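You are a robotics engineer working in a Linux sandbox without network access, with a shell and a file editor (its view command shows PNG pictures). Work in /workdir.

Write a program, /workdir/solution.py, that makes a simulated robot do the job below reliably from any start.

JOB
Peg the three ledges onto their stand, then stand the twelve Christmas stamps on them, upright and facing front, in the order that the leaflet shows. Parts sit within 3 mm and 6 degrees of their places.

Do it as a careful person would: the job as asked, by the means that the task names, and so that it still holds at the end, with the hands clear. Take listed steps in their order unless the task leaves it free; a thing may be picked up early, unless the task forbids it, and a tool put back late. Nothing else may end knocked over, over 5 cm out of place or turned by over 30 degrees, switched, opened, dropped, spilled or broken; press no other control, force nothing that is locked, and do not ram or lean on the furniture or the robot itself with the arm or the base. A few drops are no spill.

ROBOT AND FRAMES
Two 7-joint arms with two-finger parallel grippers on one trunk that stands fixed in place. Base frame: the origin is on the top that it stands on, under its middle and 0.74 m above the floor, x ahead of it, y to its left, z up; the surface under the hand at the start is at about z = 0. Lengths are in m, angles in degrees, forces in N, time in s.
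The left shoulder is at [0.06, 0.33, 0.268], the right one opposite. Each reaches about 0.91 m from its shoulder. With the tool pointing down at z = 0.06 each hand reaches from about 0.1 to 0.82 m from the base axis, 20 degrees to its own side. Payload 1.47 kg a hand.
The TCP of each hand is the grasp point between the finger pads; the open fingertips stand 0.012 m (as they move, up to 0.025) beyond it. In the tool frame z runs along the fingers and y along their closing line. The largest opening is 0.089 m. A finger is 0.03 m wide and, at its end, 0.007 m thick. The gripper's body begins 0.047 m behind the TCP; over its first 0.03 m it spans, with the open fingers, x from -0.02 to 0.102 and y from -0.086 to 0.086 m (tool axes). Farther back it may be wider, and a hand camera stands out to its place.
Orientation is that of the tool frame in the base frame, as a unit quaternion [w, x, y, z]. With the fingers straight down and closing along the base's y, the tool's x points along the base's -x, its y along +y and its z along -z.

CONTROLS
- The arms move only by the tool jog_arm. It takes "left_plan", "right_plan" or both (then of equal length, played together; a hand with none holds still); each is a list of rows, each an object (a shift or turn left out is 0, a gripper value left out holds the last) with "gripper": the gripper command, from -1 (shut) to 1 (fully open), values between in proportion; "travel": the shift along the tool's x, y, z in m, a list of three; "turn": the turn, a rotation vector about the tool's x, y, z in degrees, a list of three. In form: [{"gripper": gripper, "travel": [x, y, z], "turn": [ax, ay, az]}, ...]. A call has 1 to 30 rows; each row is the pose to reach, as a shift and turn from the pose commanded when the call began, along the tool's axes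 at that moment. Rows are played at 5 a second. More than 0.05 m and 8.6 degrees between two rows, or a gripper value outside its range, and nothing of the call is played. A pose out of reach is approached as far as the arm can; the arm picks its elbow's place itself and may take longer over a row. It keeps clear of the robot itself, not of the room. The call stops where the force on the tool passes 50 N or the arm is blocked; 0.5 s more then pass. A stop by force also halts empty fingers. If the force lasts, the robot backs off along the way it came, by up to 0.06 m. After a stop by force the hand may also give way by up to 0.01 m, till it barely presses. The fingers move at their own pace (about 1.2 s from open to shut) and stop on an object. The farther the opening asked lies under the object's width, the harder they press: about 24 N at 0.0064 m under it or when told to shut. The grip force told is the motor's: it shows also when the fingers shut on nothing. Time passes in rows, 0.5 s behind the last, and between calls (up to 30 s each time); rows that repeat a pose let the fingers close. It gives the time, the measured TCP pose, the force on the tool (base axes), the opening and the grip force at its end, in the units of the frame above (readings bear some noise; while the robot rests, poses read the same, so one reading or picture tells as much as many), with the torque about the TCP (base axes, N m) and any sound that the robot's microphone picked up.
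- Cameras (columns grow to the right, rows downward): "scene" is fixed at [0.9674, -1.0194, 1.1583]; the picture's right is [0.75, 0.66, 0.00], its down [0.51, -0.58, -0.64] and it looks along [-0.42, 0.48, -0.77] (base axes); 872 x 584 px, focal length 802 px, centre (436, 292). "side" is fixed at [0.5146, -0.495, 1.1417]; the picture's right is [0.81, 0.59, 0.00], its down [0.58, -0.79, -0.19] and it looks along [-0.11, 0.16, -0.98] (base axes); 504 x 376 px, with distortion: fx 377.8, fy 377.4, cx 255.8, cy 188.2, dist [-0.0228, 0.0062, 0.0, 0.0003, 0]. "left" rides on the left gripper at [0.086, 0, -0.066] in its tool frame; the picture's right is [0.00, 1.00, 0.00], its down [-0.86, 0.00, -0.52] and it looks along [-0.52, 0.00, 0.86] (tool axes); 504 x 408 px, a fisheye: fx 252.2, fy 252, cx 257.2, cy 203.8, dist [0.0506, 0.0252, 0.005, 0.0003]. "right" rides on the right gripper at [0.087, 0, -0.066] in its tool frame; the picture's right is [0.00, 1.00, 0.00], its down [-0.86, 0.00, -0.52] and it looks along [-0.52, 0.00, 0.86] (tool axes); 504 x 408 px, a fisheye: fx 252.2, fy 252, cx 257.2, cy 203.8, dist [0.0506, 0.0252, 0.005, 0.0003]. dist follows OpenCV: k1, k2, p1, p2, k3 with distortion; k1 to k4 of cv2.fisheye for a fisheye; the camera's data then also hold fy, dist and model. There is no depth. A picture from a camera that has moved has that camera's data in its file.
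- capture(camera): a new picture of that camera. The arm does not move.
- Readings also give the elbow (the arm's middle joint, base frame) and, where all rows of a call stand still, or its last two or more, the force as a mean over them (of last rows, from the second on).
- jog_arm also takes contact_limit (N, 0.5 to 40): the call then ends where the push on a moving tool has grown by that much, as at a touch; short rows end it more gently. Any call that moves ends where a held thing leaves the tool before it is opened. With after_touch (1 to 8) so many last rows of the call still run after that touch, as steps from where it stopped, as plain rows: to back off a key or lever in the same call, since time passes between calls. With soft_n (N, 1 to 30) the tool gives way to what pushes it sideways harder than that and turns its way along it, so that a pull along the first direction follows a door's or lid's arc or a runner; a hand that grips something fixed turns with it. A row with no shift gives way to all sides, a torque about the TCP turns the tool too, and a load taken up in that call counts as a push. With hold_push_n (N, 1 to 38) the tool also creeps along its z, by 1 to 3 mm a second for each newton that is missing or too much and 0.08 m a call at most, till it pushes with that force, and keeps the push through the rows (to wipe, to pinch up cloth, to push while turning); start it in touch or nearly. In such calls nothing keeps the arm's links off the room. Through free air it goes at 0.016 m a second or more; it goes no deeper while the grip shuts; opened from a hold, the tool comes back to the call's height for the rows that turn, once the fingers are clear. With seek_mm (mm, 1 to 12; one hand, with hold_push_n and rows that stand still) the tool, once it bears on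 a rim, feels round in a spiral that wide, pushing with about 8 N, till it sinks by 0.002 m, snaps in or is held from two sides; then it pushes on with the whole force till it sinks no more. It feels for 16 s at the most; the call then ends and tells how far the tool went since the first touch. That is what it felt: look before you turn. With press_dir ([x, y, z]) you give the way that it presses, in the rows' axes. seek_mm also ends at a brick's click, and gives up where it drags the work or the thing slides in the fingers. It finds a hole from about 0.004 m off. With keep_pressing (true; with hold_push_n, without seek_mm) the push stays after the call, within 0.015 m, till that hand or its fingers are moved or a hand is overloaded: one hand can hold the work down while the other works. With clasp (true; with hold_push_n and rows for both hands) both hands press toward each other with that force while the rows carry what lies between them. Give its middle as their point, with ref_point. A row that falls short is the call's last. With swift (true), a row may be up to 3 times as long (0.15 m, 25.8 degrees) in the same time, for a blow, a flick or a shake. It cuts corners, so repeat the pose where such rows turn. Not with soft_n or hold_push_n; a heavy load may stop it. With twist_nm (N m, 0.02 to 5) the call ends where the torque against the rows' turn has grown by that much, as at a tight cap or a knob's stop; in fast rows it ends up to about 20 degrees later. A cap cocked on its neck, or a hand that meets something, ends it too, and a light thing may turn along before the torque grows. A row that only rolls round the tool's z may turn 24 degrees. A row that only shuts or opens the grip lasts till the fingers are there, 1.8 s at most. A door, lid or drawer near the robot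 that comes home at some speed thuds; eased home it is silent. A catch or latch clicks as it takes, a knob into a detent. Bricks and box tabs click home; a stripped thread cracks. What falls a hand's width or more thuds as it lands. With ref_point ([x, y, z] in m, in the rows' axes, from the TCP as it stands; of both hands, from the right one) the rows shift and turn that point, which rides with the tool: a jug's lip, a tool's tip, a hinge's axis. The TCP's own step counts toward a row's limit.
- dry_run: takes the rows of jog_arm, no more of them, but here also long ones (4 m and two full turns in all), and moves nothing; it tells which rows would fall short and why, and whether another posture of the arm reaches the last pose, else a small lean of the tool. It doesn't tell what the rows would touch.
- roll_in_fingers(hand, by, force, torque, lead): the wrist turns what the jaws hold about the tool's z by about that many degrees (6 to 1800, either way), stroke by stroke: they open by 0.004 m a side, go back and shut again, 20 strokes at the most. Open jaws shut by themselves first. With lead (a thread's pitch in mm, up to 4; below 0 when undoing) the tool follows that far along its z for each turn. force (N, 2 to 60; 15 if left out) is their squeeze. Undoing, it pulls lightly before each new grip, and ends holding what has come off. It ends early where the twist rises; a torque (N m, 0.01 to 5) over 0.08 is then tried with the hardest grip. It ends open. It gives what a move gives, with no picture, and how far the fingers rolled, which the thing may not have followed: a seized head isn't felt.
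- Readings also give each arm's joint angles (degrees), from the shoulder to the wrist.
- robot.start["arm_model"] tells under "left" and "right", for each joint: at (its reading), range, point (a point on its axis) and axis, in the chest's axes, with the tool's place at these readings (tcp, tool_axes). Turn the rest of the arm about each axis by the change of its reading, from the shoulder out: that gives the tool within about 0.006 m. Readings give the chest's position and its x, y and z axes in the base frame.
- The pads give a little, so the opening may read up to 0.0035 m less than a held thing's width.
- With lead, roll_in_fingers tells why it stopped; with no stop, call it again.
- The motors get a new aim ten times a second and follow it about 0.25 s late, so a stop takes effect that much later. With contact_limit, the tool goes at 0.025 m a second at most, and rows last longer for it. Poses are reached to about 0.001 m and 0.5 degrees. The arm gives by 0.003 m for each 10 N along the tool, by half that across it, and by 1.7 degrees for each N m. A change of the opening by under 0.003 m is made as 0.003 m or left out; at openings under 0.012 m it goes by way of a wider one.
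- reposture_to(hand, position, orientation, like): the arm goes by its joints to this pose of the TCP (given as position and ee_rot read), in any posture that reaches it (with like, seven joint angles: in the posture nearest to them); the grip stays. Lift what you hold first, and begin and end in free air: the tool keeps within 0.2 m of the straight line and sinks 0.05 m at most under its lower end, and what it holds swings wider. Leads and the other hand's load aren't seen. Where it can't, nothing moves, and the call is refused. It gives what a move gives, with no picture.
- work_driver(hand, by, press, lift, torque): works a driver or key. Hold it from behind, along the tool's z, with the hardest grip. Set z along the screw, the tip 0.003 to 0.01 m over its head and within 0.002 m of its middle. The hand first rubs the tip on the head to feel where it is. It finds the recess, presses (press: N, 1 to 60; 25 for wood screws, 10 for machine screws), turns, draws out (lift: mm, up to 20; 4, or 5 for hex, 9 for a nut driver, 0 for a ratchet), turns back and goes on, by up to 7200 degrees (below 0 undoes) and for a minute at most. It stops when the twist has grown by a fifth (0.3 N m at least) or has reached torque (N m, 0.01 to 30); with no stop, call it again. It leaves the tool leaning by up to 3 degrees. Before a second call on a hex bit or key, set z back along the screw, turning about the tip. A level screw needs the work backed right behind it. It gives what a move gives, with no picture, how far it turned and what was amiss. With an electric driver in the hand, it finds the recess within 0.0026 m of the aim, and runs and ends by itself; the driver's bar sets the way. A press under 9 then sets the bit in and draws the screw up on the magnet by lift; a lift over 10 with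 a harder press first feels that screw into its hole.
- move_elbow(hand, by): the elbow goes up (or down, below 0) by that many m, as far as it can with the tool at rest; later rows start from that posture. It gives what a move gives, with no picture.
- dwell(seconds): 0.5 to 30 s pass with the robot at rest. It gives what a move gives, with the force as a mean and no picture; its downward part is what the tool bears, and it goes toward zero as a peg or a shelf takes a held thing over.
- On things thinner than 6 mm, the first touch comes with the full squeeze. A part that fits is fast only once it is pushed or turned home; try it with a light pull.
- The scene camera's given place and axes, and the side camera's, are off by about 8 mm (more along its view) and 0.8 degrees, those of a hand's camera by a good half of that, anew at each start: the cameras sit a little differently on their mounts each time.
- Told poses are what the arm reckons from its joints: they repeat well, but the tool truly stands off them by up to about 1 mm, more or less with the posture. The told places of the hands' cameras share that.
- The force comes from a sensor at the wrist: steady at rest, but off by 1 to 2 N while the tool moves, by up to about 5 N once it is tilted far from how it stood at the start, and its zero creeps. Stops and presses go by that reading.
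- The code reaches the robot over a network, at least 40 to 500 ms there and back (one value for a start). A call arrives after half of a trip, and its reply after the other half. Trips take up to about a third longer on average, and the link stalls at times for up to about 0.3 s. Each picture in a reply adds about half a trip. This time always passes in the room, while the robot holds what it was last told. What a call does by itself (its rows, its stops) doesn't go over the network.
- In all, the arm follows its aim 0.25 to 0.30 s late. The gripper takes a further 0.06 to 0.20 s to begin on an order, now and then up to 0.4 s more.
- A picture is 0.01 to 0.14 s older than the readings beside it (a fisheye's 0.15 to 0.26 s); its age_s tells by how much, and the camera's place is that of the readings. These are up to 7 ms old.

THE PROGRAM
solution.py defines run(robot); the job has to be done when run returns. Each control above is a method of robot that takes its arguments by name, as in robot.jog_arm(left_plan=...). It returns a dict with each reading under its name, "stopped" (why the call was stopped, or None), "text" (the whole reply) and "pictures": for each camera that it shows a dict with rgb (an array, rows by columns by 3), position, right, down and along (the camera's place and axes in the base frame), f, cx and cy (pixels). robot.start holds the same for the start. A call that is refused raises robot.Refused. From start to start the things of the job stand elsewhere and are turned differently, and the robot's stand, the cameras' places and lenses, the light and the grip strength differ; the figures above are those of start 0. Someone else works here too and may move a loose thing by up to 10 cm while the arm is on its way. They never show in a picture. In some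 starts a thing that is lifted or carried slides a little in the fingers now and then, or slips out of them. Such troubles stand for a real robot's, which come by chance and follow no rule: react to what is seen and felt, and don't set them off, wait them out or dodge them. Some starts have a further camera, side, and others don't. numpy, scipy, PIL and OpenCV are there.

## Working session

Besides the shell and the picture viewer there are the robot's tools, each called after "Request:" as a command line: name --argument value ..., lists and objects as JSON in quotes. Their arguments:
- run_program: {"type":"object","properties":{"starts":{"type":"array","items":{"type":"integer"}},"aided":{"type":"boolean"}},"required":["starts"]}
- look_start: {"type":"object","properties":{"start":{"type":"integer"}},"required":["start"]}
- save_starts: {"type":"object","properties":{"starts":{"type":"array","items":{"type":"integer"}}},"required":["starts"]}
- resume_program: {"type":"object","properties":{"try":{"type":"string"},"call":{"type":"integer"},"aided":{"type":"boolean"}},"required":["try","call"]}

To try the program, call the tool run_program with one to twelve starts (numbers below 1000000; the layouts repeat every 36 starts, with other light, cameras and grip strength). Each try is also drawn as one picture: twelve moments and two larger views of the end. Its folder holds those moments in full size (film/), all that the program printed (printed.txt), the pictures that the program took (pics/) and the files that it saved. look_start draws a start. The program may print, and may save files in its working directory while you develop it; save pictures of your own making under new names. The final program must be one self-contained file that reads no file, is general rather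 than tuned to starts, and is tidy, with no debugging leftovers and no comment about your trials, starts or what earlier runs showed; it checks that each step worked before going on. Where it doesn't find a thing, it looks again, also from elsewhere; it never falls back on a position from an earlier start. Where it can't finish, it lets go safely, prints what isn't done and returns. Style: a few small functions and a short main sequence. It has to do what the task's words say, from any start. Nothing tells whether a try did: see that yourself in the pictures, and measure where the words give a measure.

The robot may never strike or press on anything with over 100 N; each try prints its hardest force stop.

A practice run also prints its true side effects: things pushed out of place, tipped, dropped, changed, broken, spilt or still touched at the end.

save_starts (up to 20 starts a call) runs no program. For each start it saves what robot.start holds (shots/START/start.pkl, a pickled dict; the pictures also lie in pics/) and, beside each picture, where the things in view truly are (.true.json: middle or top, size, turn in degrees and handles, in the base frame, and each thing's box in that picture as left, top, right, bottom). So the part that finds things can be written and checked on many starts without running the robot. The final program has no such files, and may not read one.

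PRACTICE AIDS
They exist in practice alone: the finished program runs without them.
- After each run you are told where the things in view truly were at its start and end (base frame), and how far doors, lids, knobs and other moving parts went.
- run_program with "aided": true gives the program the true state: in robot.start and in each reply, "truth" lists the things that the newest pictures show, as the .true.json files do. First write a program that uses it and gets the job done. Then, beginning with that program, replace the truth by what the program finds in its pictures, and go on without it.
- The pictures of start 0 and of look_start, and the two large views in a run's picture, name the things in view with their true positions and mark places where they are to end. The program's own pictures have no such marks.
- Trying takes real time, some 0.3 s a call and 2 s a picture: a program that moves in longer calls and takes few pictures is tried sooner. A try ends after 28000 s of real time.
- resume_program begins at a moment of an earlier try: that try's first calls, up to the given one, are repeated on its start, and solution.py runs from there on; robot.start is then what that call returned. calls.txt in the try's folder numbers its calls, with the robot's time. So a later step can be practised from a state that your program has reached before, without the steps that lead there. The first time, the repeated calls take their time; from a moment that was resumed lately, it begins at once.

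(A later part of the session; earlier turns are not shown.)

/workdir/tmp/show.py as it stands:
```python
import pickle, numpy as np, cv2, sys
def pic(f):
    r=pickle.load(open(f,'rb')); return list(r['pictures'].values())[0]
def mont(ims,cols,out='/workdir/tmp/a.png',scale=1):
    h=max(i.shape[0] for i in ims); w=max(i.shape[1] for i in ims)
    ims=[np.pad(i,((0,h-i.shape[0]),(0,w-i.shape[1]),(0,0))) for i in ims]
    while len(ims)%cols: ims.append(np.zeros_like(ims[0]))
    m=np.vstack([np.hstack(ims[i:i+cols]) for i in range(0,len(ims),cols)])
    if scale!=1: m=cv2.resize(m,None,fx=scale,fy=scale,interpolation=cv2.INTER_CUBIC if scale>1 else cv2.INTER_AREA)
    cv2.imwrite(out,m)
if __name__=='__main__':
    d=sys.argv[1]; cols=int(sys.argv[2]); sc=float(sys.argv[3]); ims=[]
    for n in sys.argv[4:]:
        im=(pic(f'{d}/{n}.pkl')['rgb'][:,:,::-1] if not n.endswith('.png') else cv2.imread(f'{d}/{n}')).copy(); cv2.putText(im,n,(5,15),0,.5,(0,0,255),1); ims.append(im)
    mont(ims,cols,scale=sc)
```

```bash
cd /workdir; sed 's/stopped in row.*/STOP/; s/ T \[[^]]*\]//' runs/008_start2/printed.txt | head -48 | cut -c1-190; grep -E '^(left|elbow)' runs/008_start2/printed.txt | tr '\n' ';'; python3 tmp/show.py runs/008_start2 4 1 l0a l0b l0d l0e l0f l2a l2d l2f s20a s20b s21a s21b
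```

```text
 t=2.2 [0.4198 0.3311 0.3203] err [-0.2  1.1  0.3] [-0.22 -0.06  0.13] q [7.1, -23.5, -6.0, 124.6, -2.3, 78.7, -147.9] F [-0.3  0.5  0. ] o 0.0888 0.0  
repost t=5.9 [ 0.4499 -0.2801  0.2201] err [-0.1 -0.1  0.1] [-0.11  0.23  0.23] q [5.7, -13.8, 1.6, 132.8, 0.3, 61.3, 6.9] F [ 0.3  0.1 -0.1] o 0.0888 0.0  
over t=9.9 [ 0.4562 -0.2552  0.1164] err [ 0.2  0.2 -0.3] [-0.02  0.03  0.08] q [2.7, 12.5, 26.8, 126.2, -42.0, 71.9, 144.1] F [ 1.1 -0.4 -0.6] o 0.0541 0.0  
down t=11.0 [ 0.4563 -0.2556  0.0467] err [ 0.3 -0.2 -0. ] [-0.1  -0.05  0.1 ] q [4.6, 22.4, 24.0, 126.4, -48.5, 66.4, 152.2] F [ 1.2 -0.4 -0.2] o 0.0541 0.0  
down t=12.0 [ 0.4559 -0.2558  0.0364] err [-0.1 -0.4 -0.3] [ 0.05 -0.05  0.1 ] q [4.9, 23.8, 23.5, 126.3, -49.4, 65.6, 153.3] F [ 1.1 -0.4 -0.3] o 0.0541 0.0  
shut t=14.2 [ 0.4559 -0.256   0.0365] err [-0.1 -0.6 -0.2] [ 0.05 -0.05  0.1 ] q [4.9, 23.8, 23.5, 126.4, -49.4, 65.5, 153.4] F [ 1.1 -0.2 -0.3] o 0.036 25.5  
lift t=16.3 [ 0.456  -0.2557  0.0662] err [ 0.  -0.3 -0.5] [ 0.05 -0.05  0.1 ] q [4.5, 19.3, 24.4, 126.7, -46.4, 67.6, 149.8] F [ 0.9 -0.3 -1.2] o 0.036 26.1  
 t=17.2 [ 0.4559 -0.2554  0.091 ] err [-0.1  0.   0.3] [ 0.05 -0.05  0.1 ] q [4.2, 15.8, 25.0, 126.7, -44.0, 69.5, 146.9] F [ 1.2 -0.3 -1.3] o 0.036 25.9  
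 t=18.4 [ 0.3817 -0.2596  0.0903] err [-0.3 -0.2 -0.4] [ 0.05 -0.05  0.1 ] q [5.4, 4.6, 27.5, 140.7, -38.7, 65.8, 149.1] F [ 1.1 -0.2 -1.2] o 0.036 25.4  
above t=20.2 [ 0.3822 -0.2598  0.0756] err [ 0.2 -0.4 -0.1] [ 0.05 -0.05  0.1 ] q [5.5, 7.2, 27.0, 140.7, -40.6, 64.5, 151.3] F [ 1.2 -0.4 -1. ] o 0.036 25.9  
elbow [0.1409, -0.298, 0.5531]
insert t=23.5 [ 0.3821 -0.2594  0.0563] err [0.1 0.  3.6] [-0.13 -0.02  0.18] q [5.9, 10.8, 26.3, 140.5, -43.1, 63.0, 154.3] F [ 1.1 -0.3 -0.1] o 0.036 26.0 STOP
left [1.e-04 0.e+00 6.e-04]
open t=25.8 [ 0.3821 -0.2594  0.0563] err [0. 0. 0.] [ 0.1   0.05 -0.1 ] q [5.9, 10.8, 26.3, 140.5, -43.1, 63.0, 154.3] F [ 1.  -0.5 -0.4] o 0.0485 0.0  
up t=27.6 [ 0.3819 -0.2593  0.1164] err [-0.2  0.1  0.1] [ 0.1   0.05 -0.1 ] q [5.8, 0.5, 27.3, 140.1, -35.6, 68.6, 145.2] F [ 1.1 -0.8 -0.7] o 0.0485 0.0  
over t=29.9 [ 0.5218 -0.2601  0.1162] err [-0.2 -0.7 -0.5] [ 0.34 -0.08 -0.23] q [5.0, 21.6, 21.5, 113.5, -44.7, 74.0, 140.4] F [ 1.  -0.5 -0.4] o 0.0545 0.1  
down t=31.0 [ 0.5221 -0.2596  0.0468] err [ 0.1 -0.2  0.1] [ 0.23 -0.19 -0.28] q [6.8, 29.9, 18.9, 113.7, -49.2, 68.4, 146.8] F [ 1.2 -0.4  0.1] o 0.0545 0.1  
down t=32.0 [ 0.5215 -0.26    0.0367] err [-0.5 -0.6  0. ] [ 0.34 -0.08 -0.23] q [5.4, 31.4, 20.3, 113.6, -50.7, 68.1, 148.2] F [ 1.3 -0.3 -0.4] o 0.0545 0.1  
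shut t=34.2 [ 0.5217 -0.2599  0.0367] err [-0.3 -0.5  0. ] [ 0.34 -0.08 -0.23] q [5.4, 31.4, 20.3, 113.6, -50.7, 68.1, 148.1] F [ 0.8 -0.2 -0.1] o 0.036 26.0  
lift t=36.3 [ 0.522  -0.2601  0.0664] err [ 0.  -0.7 -0.3] [ 0.34 -0.08 -0.23] q [5.1, 27.5, 21.0, 114.0, -48.4, 70.1, 145.3] F [ 1.2 -0.8 -1.4] o 0.036 26.0  
 t=37.6 [ 0.5213 -0.2604  0.1355] err [-0.7 -1.  -0.2] [ 0.16  0.1  -0.21] q [4.7, 19.7, 22.1, 112.8, -43.6, 75.9, 138.6] F [ 1.  -0.7 -1.4] o 0.036 26.3  
 t=39.8 [ 0.3279 -0.2597  0.1355] err [-0.1 -0.3 -0.2] [ 0.16 -0.06 -0.15] q [10.2, -11.6, 27.9, 148.1, -27.3, 70.2, 142.4] F [ 1.3 -0.4 -1. ] o 0.036 25.9  
above t=41.6 [ 0.3282 -0.2592  0.1207] err [0.2 0.2 0. ] [ 0.23  0.02 -0.18] q [9.8, -9.1, 28.2, 148.6, -28.7, 68.3, 144.7] F [ 1.2 -0.3 -1.3] o 0.036 26.0  
elbow [0.055, -0.3061, 0.5651]
insert t=44.9 [ 0.3279 -0.2593  0.1013] err [-0.1  0.1  3.6] [ 0.08  0.02 -0.18] q [9.3, -5.7, 28.4, 149.2, -31.0, 65.8, 147.8] F [ 0.9 -0.6  0.2] o 0.036 26.7 STOP
left [-1.e-04  1.e-04  6.e-04]
open t=47.0 [ 0.3279 -0.2593  0.1012] err [ 0.   0.  -0.1] [0. 0. 0.] q [9.3, -5.7, 28.4, 149.2, -31.0, 65.8, 147.8] F [ 1.3 -0.7 -0.3] o 0.0485 0.1  
up t=48.8 [ 0.3279 -0.2595  0.1616] err [ 0.  -0.2  0.3] [0. 0. 0.] q [10.6, -15.2, 27.5, 146.5, -25.3, 74.0, 139.0] F [ 1.  -0.6 -0.6] o 0.0485 0.0  
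over t=51.7 [ 0.5881 -0.2638  0.1165] err [ 0.1 -0.4 -0.2] [ 0.08  0.02 -0.18] q [6.8, 31.5, 18.2, 98.3, -46.7, 77.3, 135.6] F [ 1.1 -0.4 -0.7] o 0.0545 0.0  
down t=52.8 [ 0.5887 -0.2637  0.0475] err [ 0.7 -0.3  0.8] [ 0.16 -0.11 -0.3 ] q [8.2, 38.6, 15.8, 98.7, -49.5, 71.7, 140.7] F [ 1.5 -0.2  0.4] o 0.0545 0.1  
down t=53.8 [ 0.5876 -0.2638  0.0372] err [-0.4 -0.4  0.5] [ 0.08  0.02 -0.18] q [6.9, 40.0, 17.3, 98.6, -50.9, 71.5, 141.9] F [ 1.2 -0.6 -0.4] o 0.0545 0.0  
shut t=56.0 [ 0.5876 -0.2637  0.0372] err [-0.4 -0.3  0.5] [ 0.16 -0.06 -0.15] q [6.9, 39.9, 17.3, 98.7, -50.9, 71.5, 141.9] F [ 1.4 -0.4 -0.3] o 0.036 25.5  
lift t=58.1 [ 0.5879 -0.2633  0.0668] err [-0.1  0.1  0.1] [ 0.08  0.02 -0.18] q [6.8, 36.6, 17.8, 98.9, -49.3, 73.6, 139.6] F [ 1.2 -0.4 -1.2] o 0.036 25.7  
 t=59.8 [ 0.5875 -0.2641  0.1807] err [-0.5 -0.7 -0. ] [ 0.13  0.07 -0.28] q [7.0, 26.2, 18.6, 95.7, -43.8, 83.0, 130.3] F [ 1.1 -0.9 -1.6] o 0.036 25.6  
 t=63.2 [ 0.2738 -0.2601  0.1802] err [-0.2 -0.7 -0.5] [ 0.08  0.02 -0.18] q [15.5, -27.5, 29.0, 152.2, -17.4, 79.4, 136.1] F [ 1.5 -0.2 -1.1] o 0.036 25.8  
above t=65.0 [ 0.2741 -0.2599  0.1658] err [ 0.1 -0.5  0.1] [ 0.08  0.02 -0.18] q [15.1, -25.7, 29.7, 153.4, -17.7, 76.9, 137.8] F [ 1.2 -0.4 -1.1] o 0.036 25.8  
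elbow [-0.03, -0.327, 0.552]
insert t=68.2 [ 0.2743 -0.26    0.1472] err [ 0.3 -0.6  4.5] [ 0.08  0.02 -0.18] q [14.4, -23.1, 30.6, 154.8, -18.5, 73.7, 140.1] F [ 0.9 -0.8  0.4] o 0.036 25.9 STOP
left [ 0.0003 -0.0006  0.0015]
open t=70.3 [ 0.2743 -0.26    0.1471] err [ 0.   0.  -0.1] [0. 0. 0.] q [14.4, -23.1, 30.6, 154.8, -18.5, 73.7, 140.1] F [ 1.3 -0.5 -0.3] o 0.0485 0.1  
up t=72.1 [ 0.2744 -0.2598  0.2069] err [ 0.1  0.2 -0.3] [0. 0. 0.] q [15.4, -30.3, 28.5, 149.6, -16.8, 83.7, 133.2] F [ 1.3 -0.6 -0.6] o 0.0485 0.0  
repost t=75.4 [ 0.4504 -0.2799  0.22  ] err [0.4 0.1 0. ] [-0.11  0.    0.  ] q [9.5, -13.9, -2.0, 132.9, -0.7, 61.0, 7.9] F [ 0.  -0.1 -0.1] o 0.0485 0.1  
go t=78.0 [0.4416 0.0847 0.1397] err [ 0.7  0.7 -0.3] [-0.17 -0.33 -0.11] q [32.8, 20.4, 19.0, 108.4, -20.4, 48.3, 69.5] F [ 0.3 -0.5  0.2] o 0.0604 0.0  
over t=80.4 [0.4411 0.0843 0.0802] err [0.2 0.3 0.1] [-0.06  0.25 -0.11] q [54.6, 24.2, 3.4, 119.0, -75.6, 42.1, 125.3] F [1.1 0.1 2.2] o 0.0604 0.2  
down t=81.3 [0.4412 0.0846 0.048 ] err [ 0.3  0.6 -0.1] [ 0.04  0.24 -0.07] q [55.2, 28.7, 2.6, 117.8, -79.2, 41.1, 130.1] F [1.2 0.3 1.9] o 0.0604 0.2  
down t=82.3 [0.4409 0.0843 0.04  ] err [ 0.   0.3 -0.1] [0.   0.25 0.04] q [55.3, 29.7, 2.4, 117.6, -80.1, 40.9, 131.2] F [1.  0.1 2.2] o 0.0604 0.1  
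elbow [0.1668, -0.172, 0.4971]
shut t=84.5 [0.4408 0.0842 0.0401] err [-0.1  0.2  0. ] [0.   0.25 0.04] q [55.3, 29.7, 2.4, 117.6, -80.2, 40.9, 131.3] F [0.8 0.1 2.3] o 0.0439 25.8  
elbow [0.1409, -0.298, 0.5531];left [1.e-04 0.e+00 6.e-04];elbow [0.055, -0.3061, 0.5651];left [-1.e-04  1.e-04  6.e-04];elbow [-0.03, -0.327, 0.552];left [ 0.0003 -0.0006  0.0015];elbow [0.1668, -0.172, 0.4971];left [0.0001269 0.        0.0033269];elbow [0.175, -0.2401, 0.5281];left [ 0.00031025 -0.0002      0.00351025];elbow [0.1511, -0.383, 0.5461];left [-0.00039889  0.0001      0.00400111];elbow [0.1561, -0.2481, 0.5381];left [0.00036166 0.0001     0.00286166];elbow [0.1631, -0.408, 0.5359];left [-0.00045746 -0.0002      0.00434254];elbow [0.1508, -0.1939, 0.5169];left [-0.00041576  0.0001      0.00358424];elbow [0.184, -0.4059, 0.528];left [0.00030616 0.0003     0.00290616];elbow [0.188, -0.2011, 0.5041];left [ 0.00031476 -0.0005      0.00391476];elbow [-0.053, -0.5258, 0.4608];left [-0.00089889 -0.0005     -0.00389889];elbow [0.1701, -0.1481, 0.477];left [-0.0009731 -0.0008     0.0047269];elbow [0.1559, -0.354, 0.5489];left [0.00026166 0.0003     0.00406166];elbow [0.1928, -0.434, 0.513];left [ 0.00070616 -0.0003      0.00440616];
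```

View /workdir/tmp/a.png

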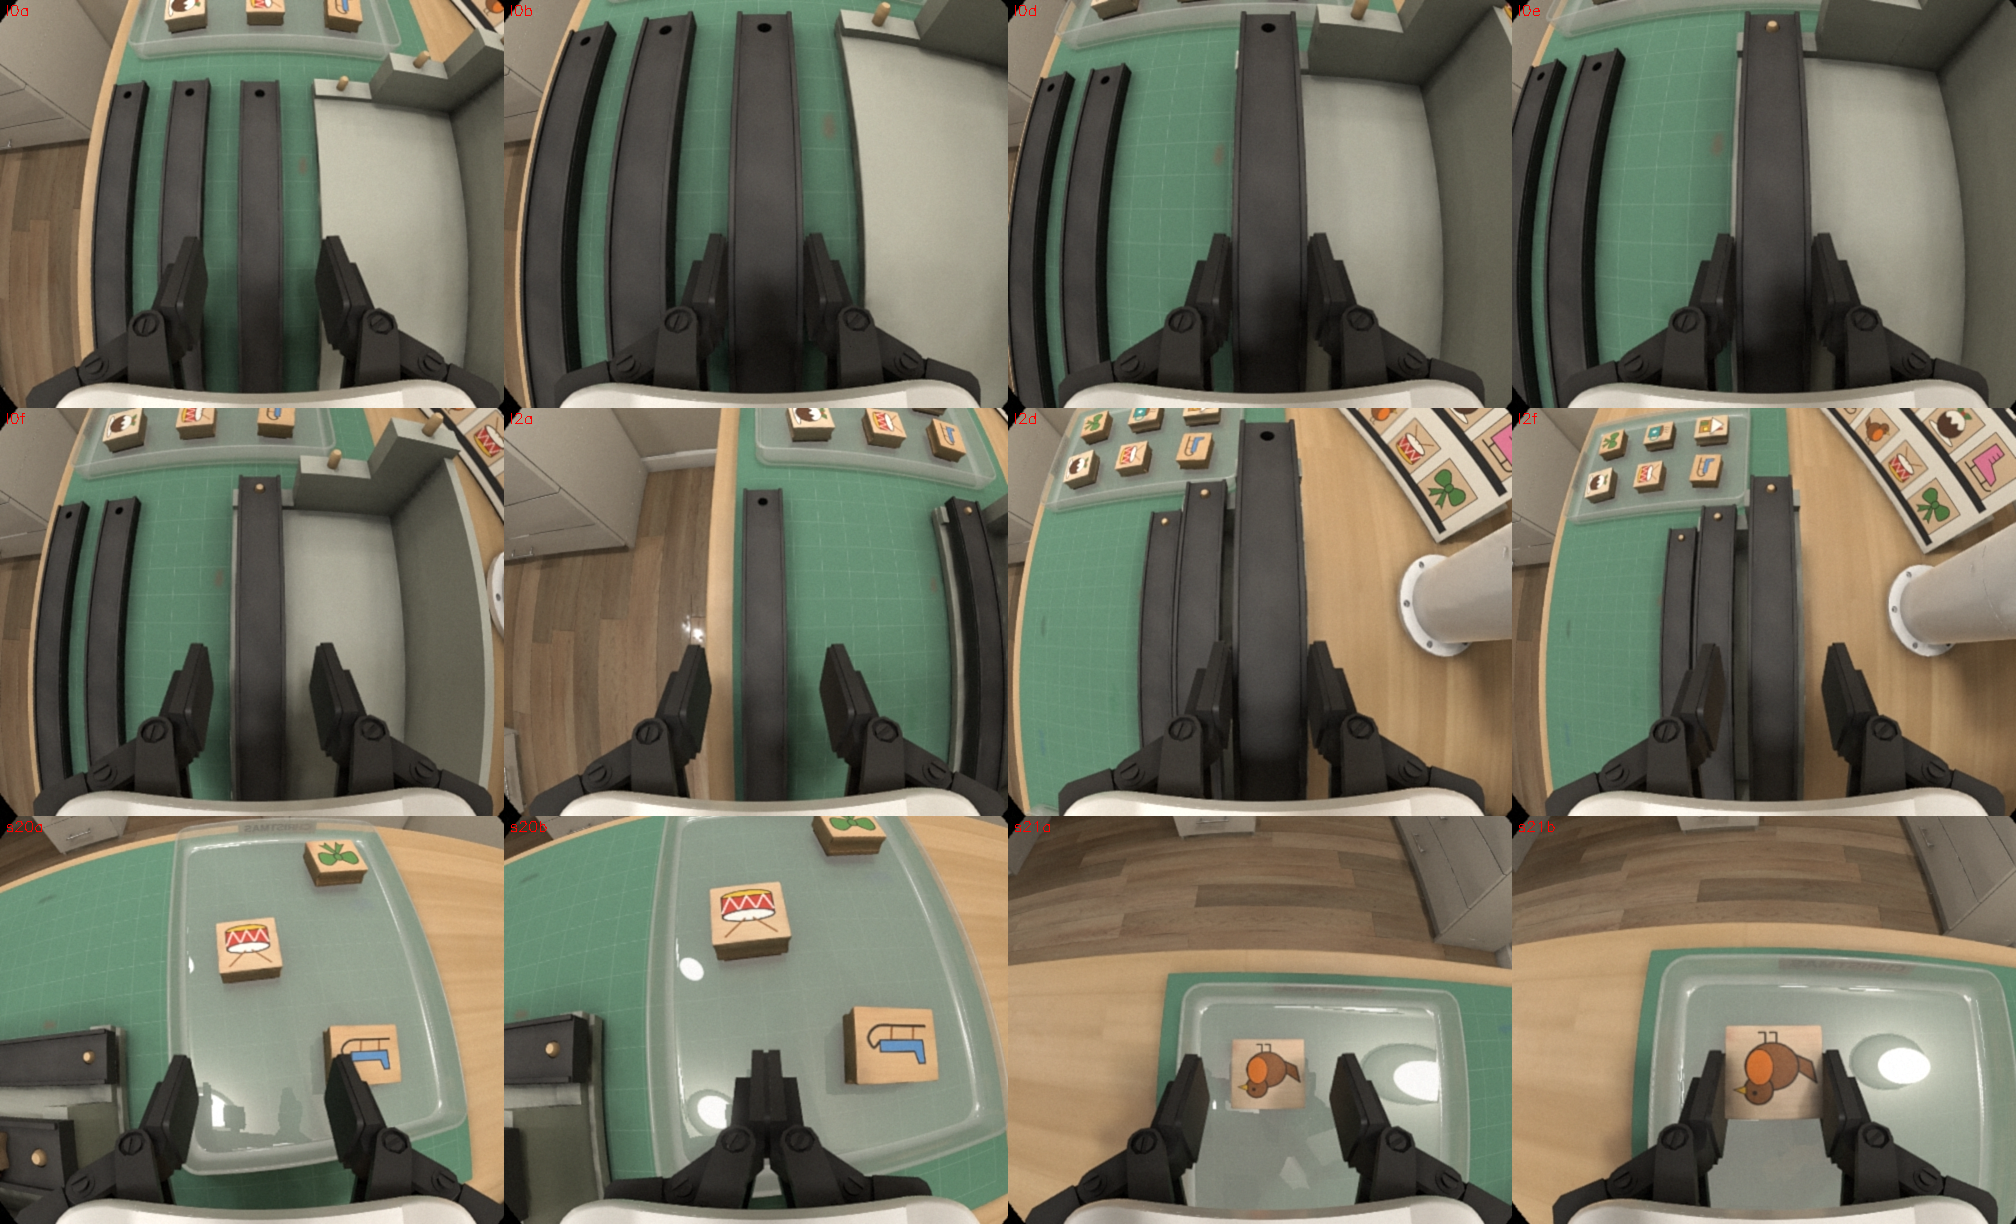

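```bash
cd /workdir; grep -n -B12 -A3 'elbow \[-0.053' runs/008_start2/printed.txt | sed 's/stopped in row.*/STOP/; s/ T \[[^]]*\]//' | cut -c1-170; python3 tmp/show.py runs/008_start2 4 1 s00b s00c s00d s03d s11b s11c s11d s21c s21d s23c s23d end
```

```text
155-tilt t=268.2 [ 0.5242 -0.0035  0.1096] err [-0.3  0.6 -0.4] [-0.11  0.23  0.06] q [24.8, 21.8, 12.6, 112.0, -15.5, 39.2, 42.4] F [0.4 0.2 0.6] o 0.0449 25.2  
156-stage t=270.0 [ 0.4968 -0.1601  0.1366] err [-0.2 -0.1 -0.5] [ 0.47  0.16 -0.01] q [6.8, 29.2, 12.2, 92.9, 3.8, 87.1, 17.7] F [-0.7 -0.4 -0.7] o 0.0449 25.3  
157-above t=272.8 [ 0.3455 -0.1602  0.1318] err [ 0.5 -0.2 -0.3] [0.26 0.13 0.02] q [6.5, 16.5, 14.6, 117.1, 11.5, 89.4, 17.4] F [-1.2 -1.2 -0.7] o 0.0449 25.7  
158-set t=275.1 [ 0.3453 -0.1605  0.121 ] err [ 0.3 -0.5  7.9] [0.15 0.03 0.06] q [6.6, 17.6, 14.5, 117.6, 11.3, 87.9, 17.2] F [-1.2 -0.8  0.3] o 0.0449 25.6 STOP
159-left [ 0.00031476 -0.0005      0.00391476]
160-open t=277.1 [ 0.3453 -0.1605  0.121 ] err [0. 0. 0.] [0. 0. 0.] q [6.6, 17.6, 14.5, 117.6, 11.3, 87.8, 17.2] F [-1.1 -1.  -0.3] o 0.0548 0.0  
161-back t=279.0 [ 0.3805 -0.1604  0.1567] err [-0.2  0.1  0.3] [0. 0. 0.] q [6.1, 20.1, 14.0, 107.5, 10.2, 95.6, 18.0] F [-1.5 -0.7 -0.5] o 0.0548 0.0  
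162-stage t=280.9 [ 0.4974 -0.1592  0.1566] err [0.4 0.8 0.2] [-0.23  0.21  0.02] q [8.0, 11.9, 12.6, 113.2, 0.9, 64.8, 20.1] F [-1.  -0.4 -0.1] o 0.0548 0.1  
163-go t=284.2 [ 0.347  -0.5242  0.1403] err [0.8 1.  0.3] [-0.03  0.46  0.01] q [-16.5, -23.7, -20.7, 157.0, -5.7, 37.1, -26.0] F [ 0.1 -0.2  0.6] o 0.0627 0.0  
164-over t=286.6 [ 0.3464 -0.5245  0.08  ] err [0.2 0.7 0.2] [-0.11  0.15 -0.01] q [30.7, -39.5, -89.5, 178.2, 3.0, -23.2, -65.0] F [ 0.9 -0.1  2.5] o 0.0627 0.1  
165-down t=287.7 [ 0.3465 -0.5244  0.0482] err [0.3 0.8 0.4] [-0.01  0.14  0.04] q [45.5, -44.7, -106.8, 176.2, 2.1, -31.8, -71.2] F [ 0.7 -0.1  2.5] o 0.0627 0.0  
166-down t=288.9 [ 0.3465 -0.5243  0.0442] err [0.3 0.9 4.4] [-0.22  0.15 -0.05] q [47.4, -45.5, -108.7, 175.9, 2.2, -33.2, -72.0] F [0.8 0.2 3.1] o 0.0627 0.8 STOP
167:elbow [-0.053, -0.5258, 0.4608]
168-shut t=292.1 [ 0.3459 -0.5251  0.0442] err [-0.6 -0.8  0. ] [-0.1   0.11 -0.05] q [46.9, -45.4, -108.6, 175.9, 2.0, -32.9, -72.0] F [0.9 0.1 2.5] o 0.0 20.7  
169-lift t=293.5 [ 0.3458 -0.5265  0.1001] err [-0.4 -1.3  0.3] [0.01 0.26 0.  ] q [19.0, -38.1, -77.3, 178.9, 1.5, -16.8, -60.0] F [ 0.7 -0.2  2.2] o 0.0 21.1  
170-tilt t=295.1 [ 0.3455 -0.5265  0.1097] err [-0.7 -1.3 -0.3] [ 0.07  0.   -0.09] q [-15.2, -19.0, -23.2, 159.4, -4.2, 29.7, -28.2] F [ 0.7 -0.3  1.1] o 0.0 21.4  
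```

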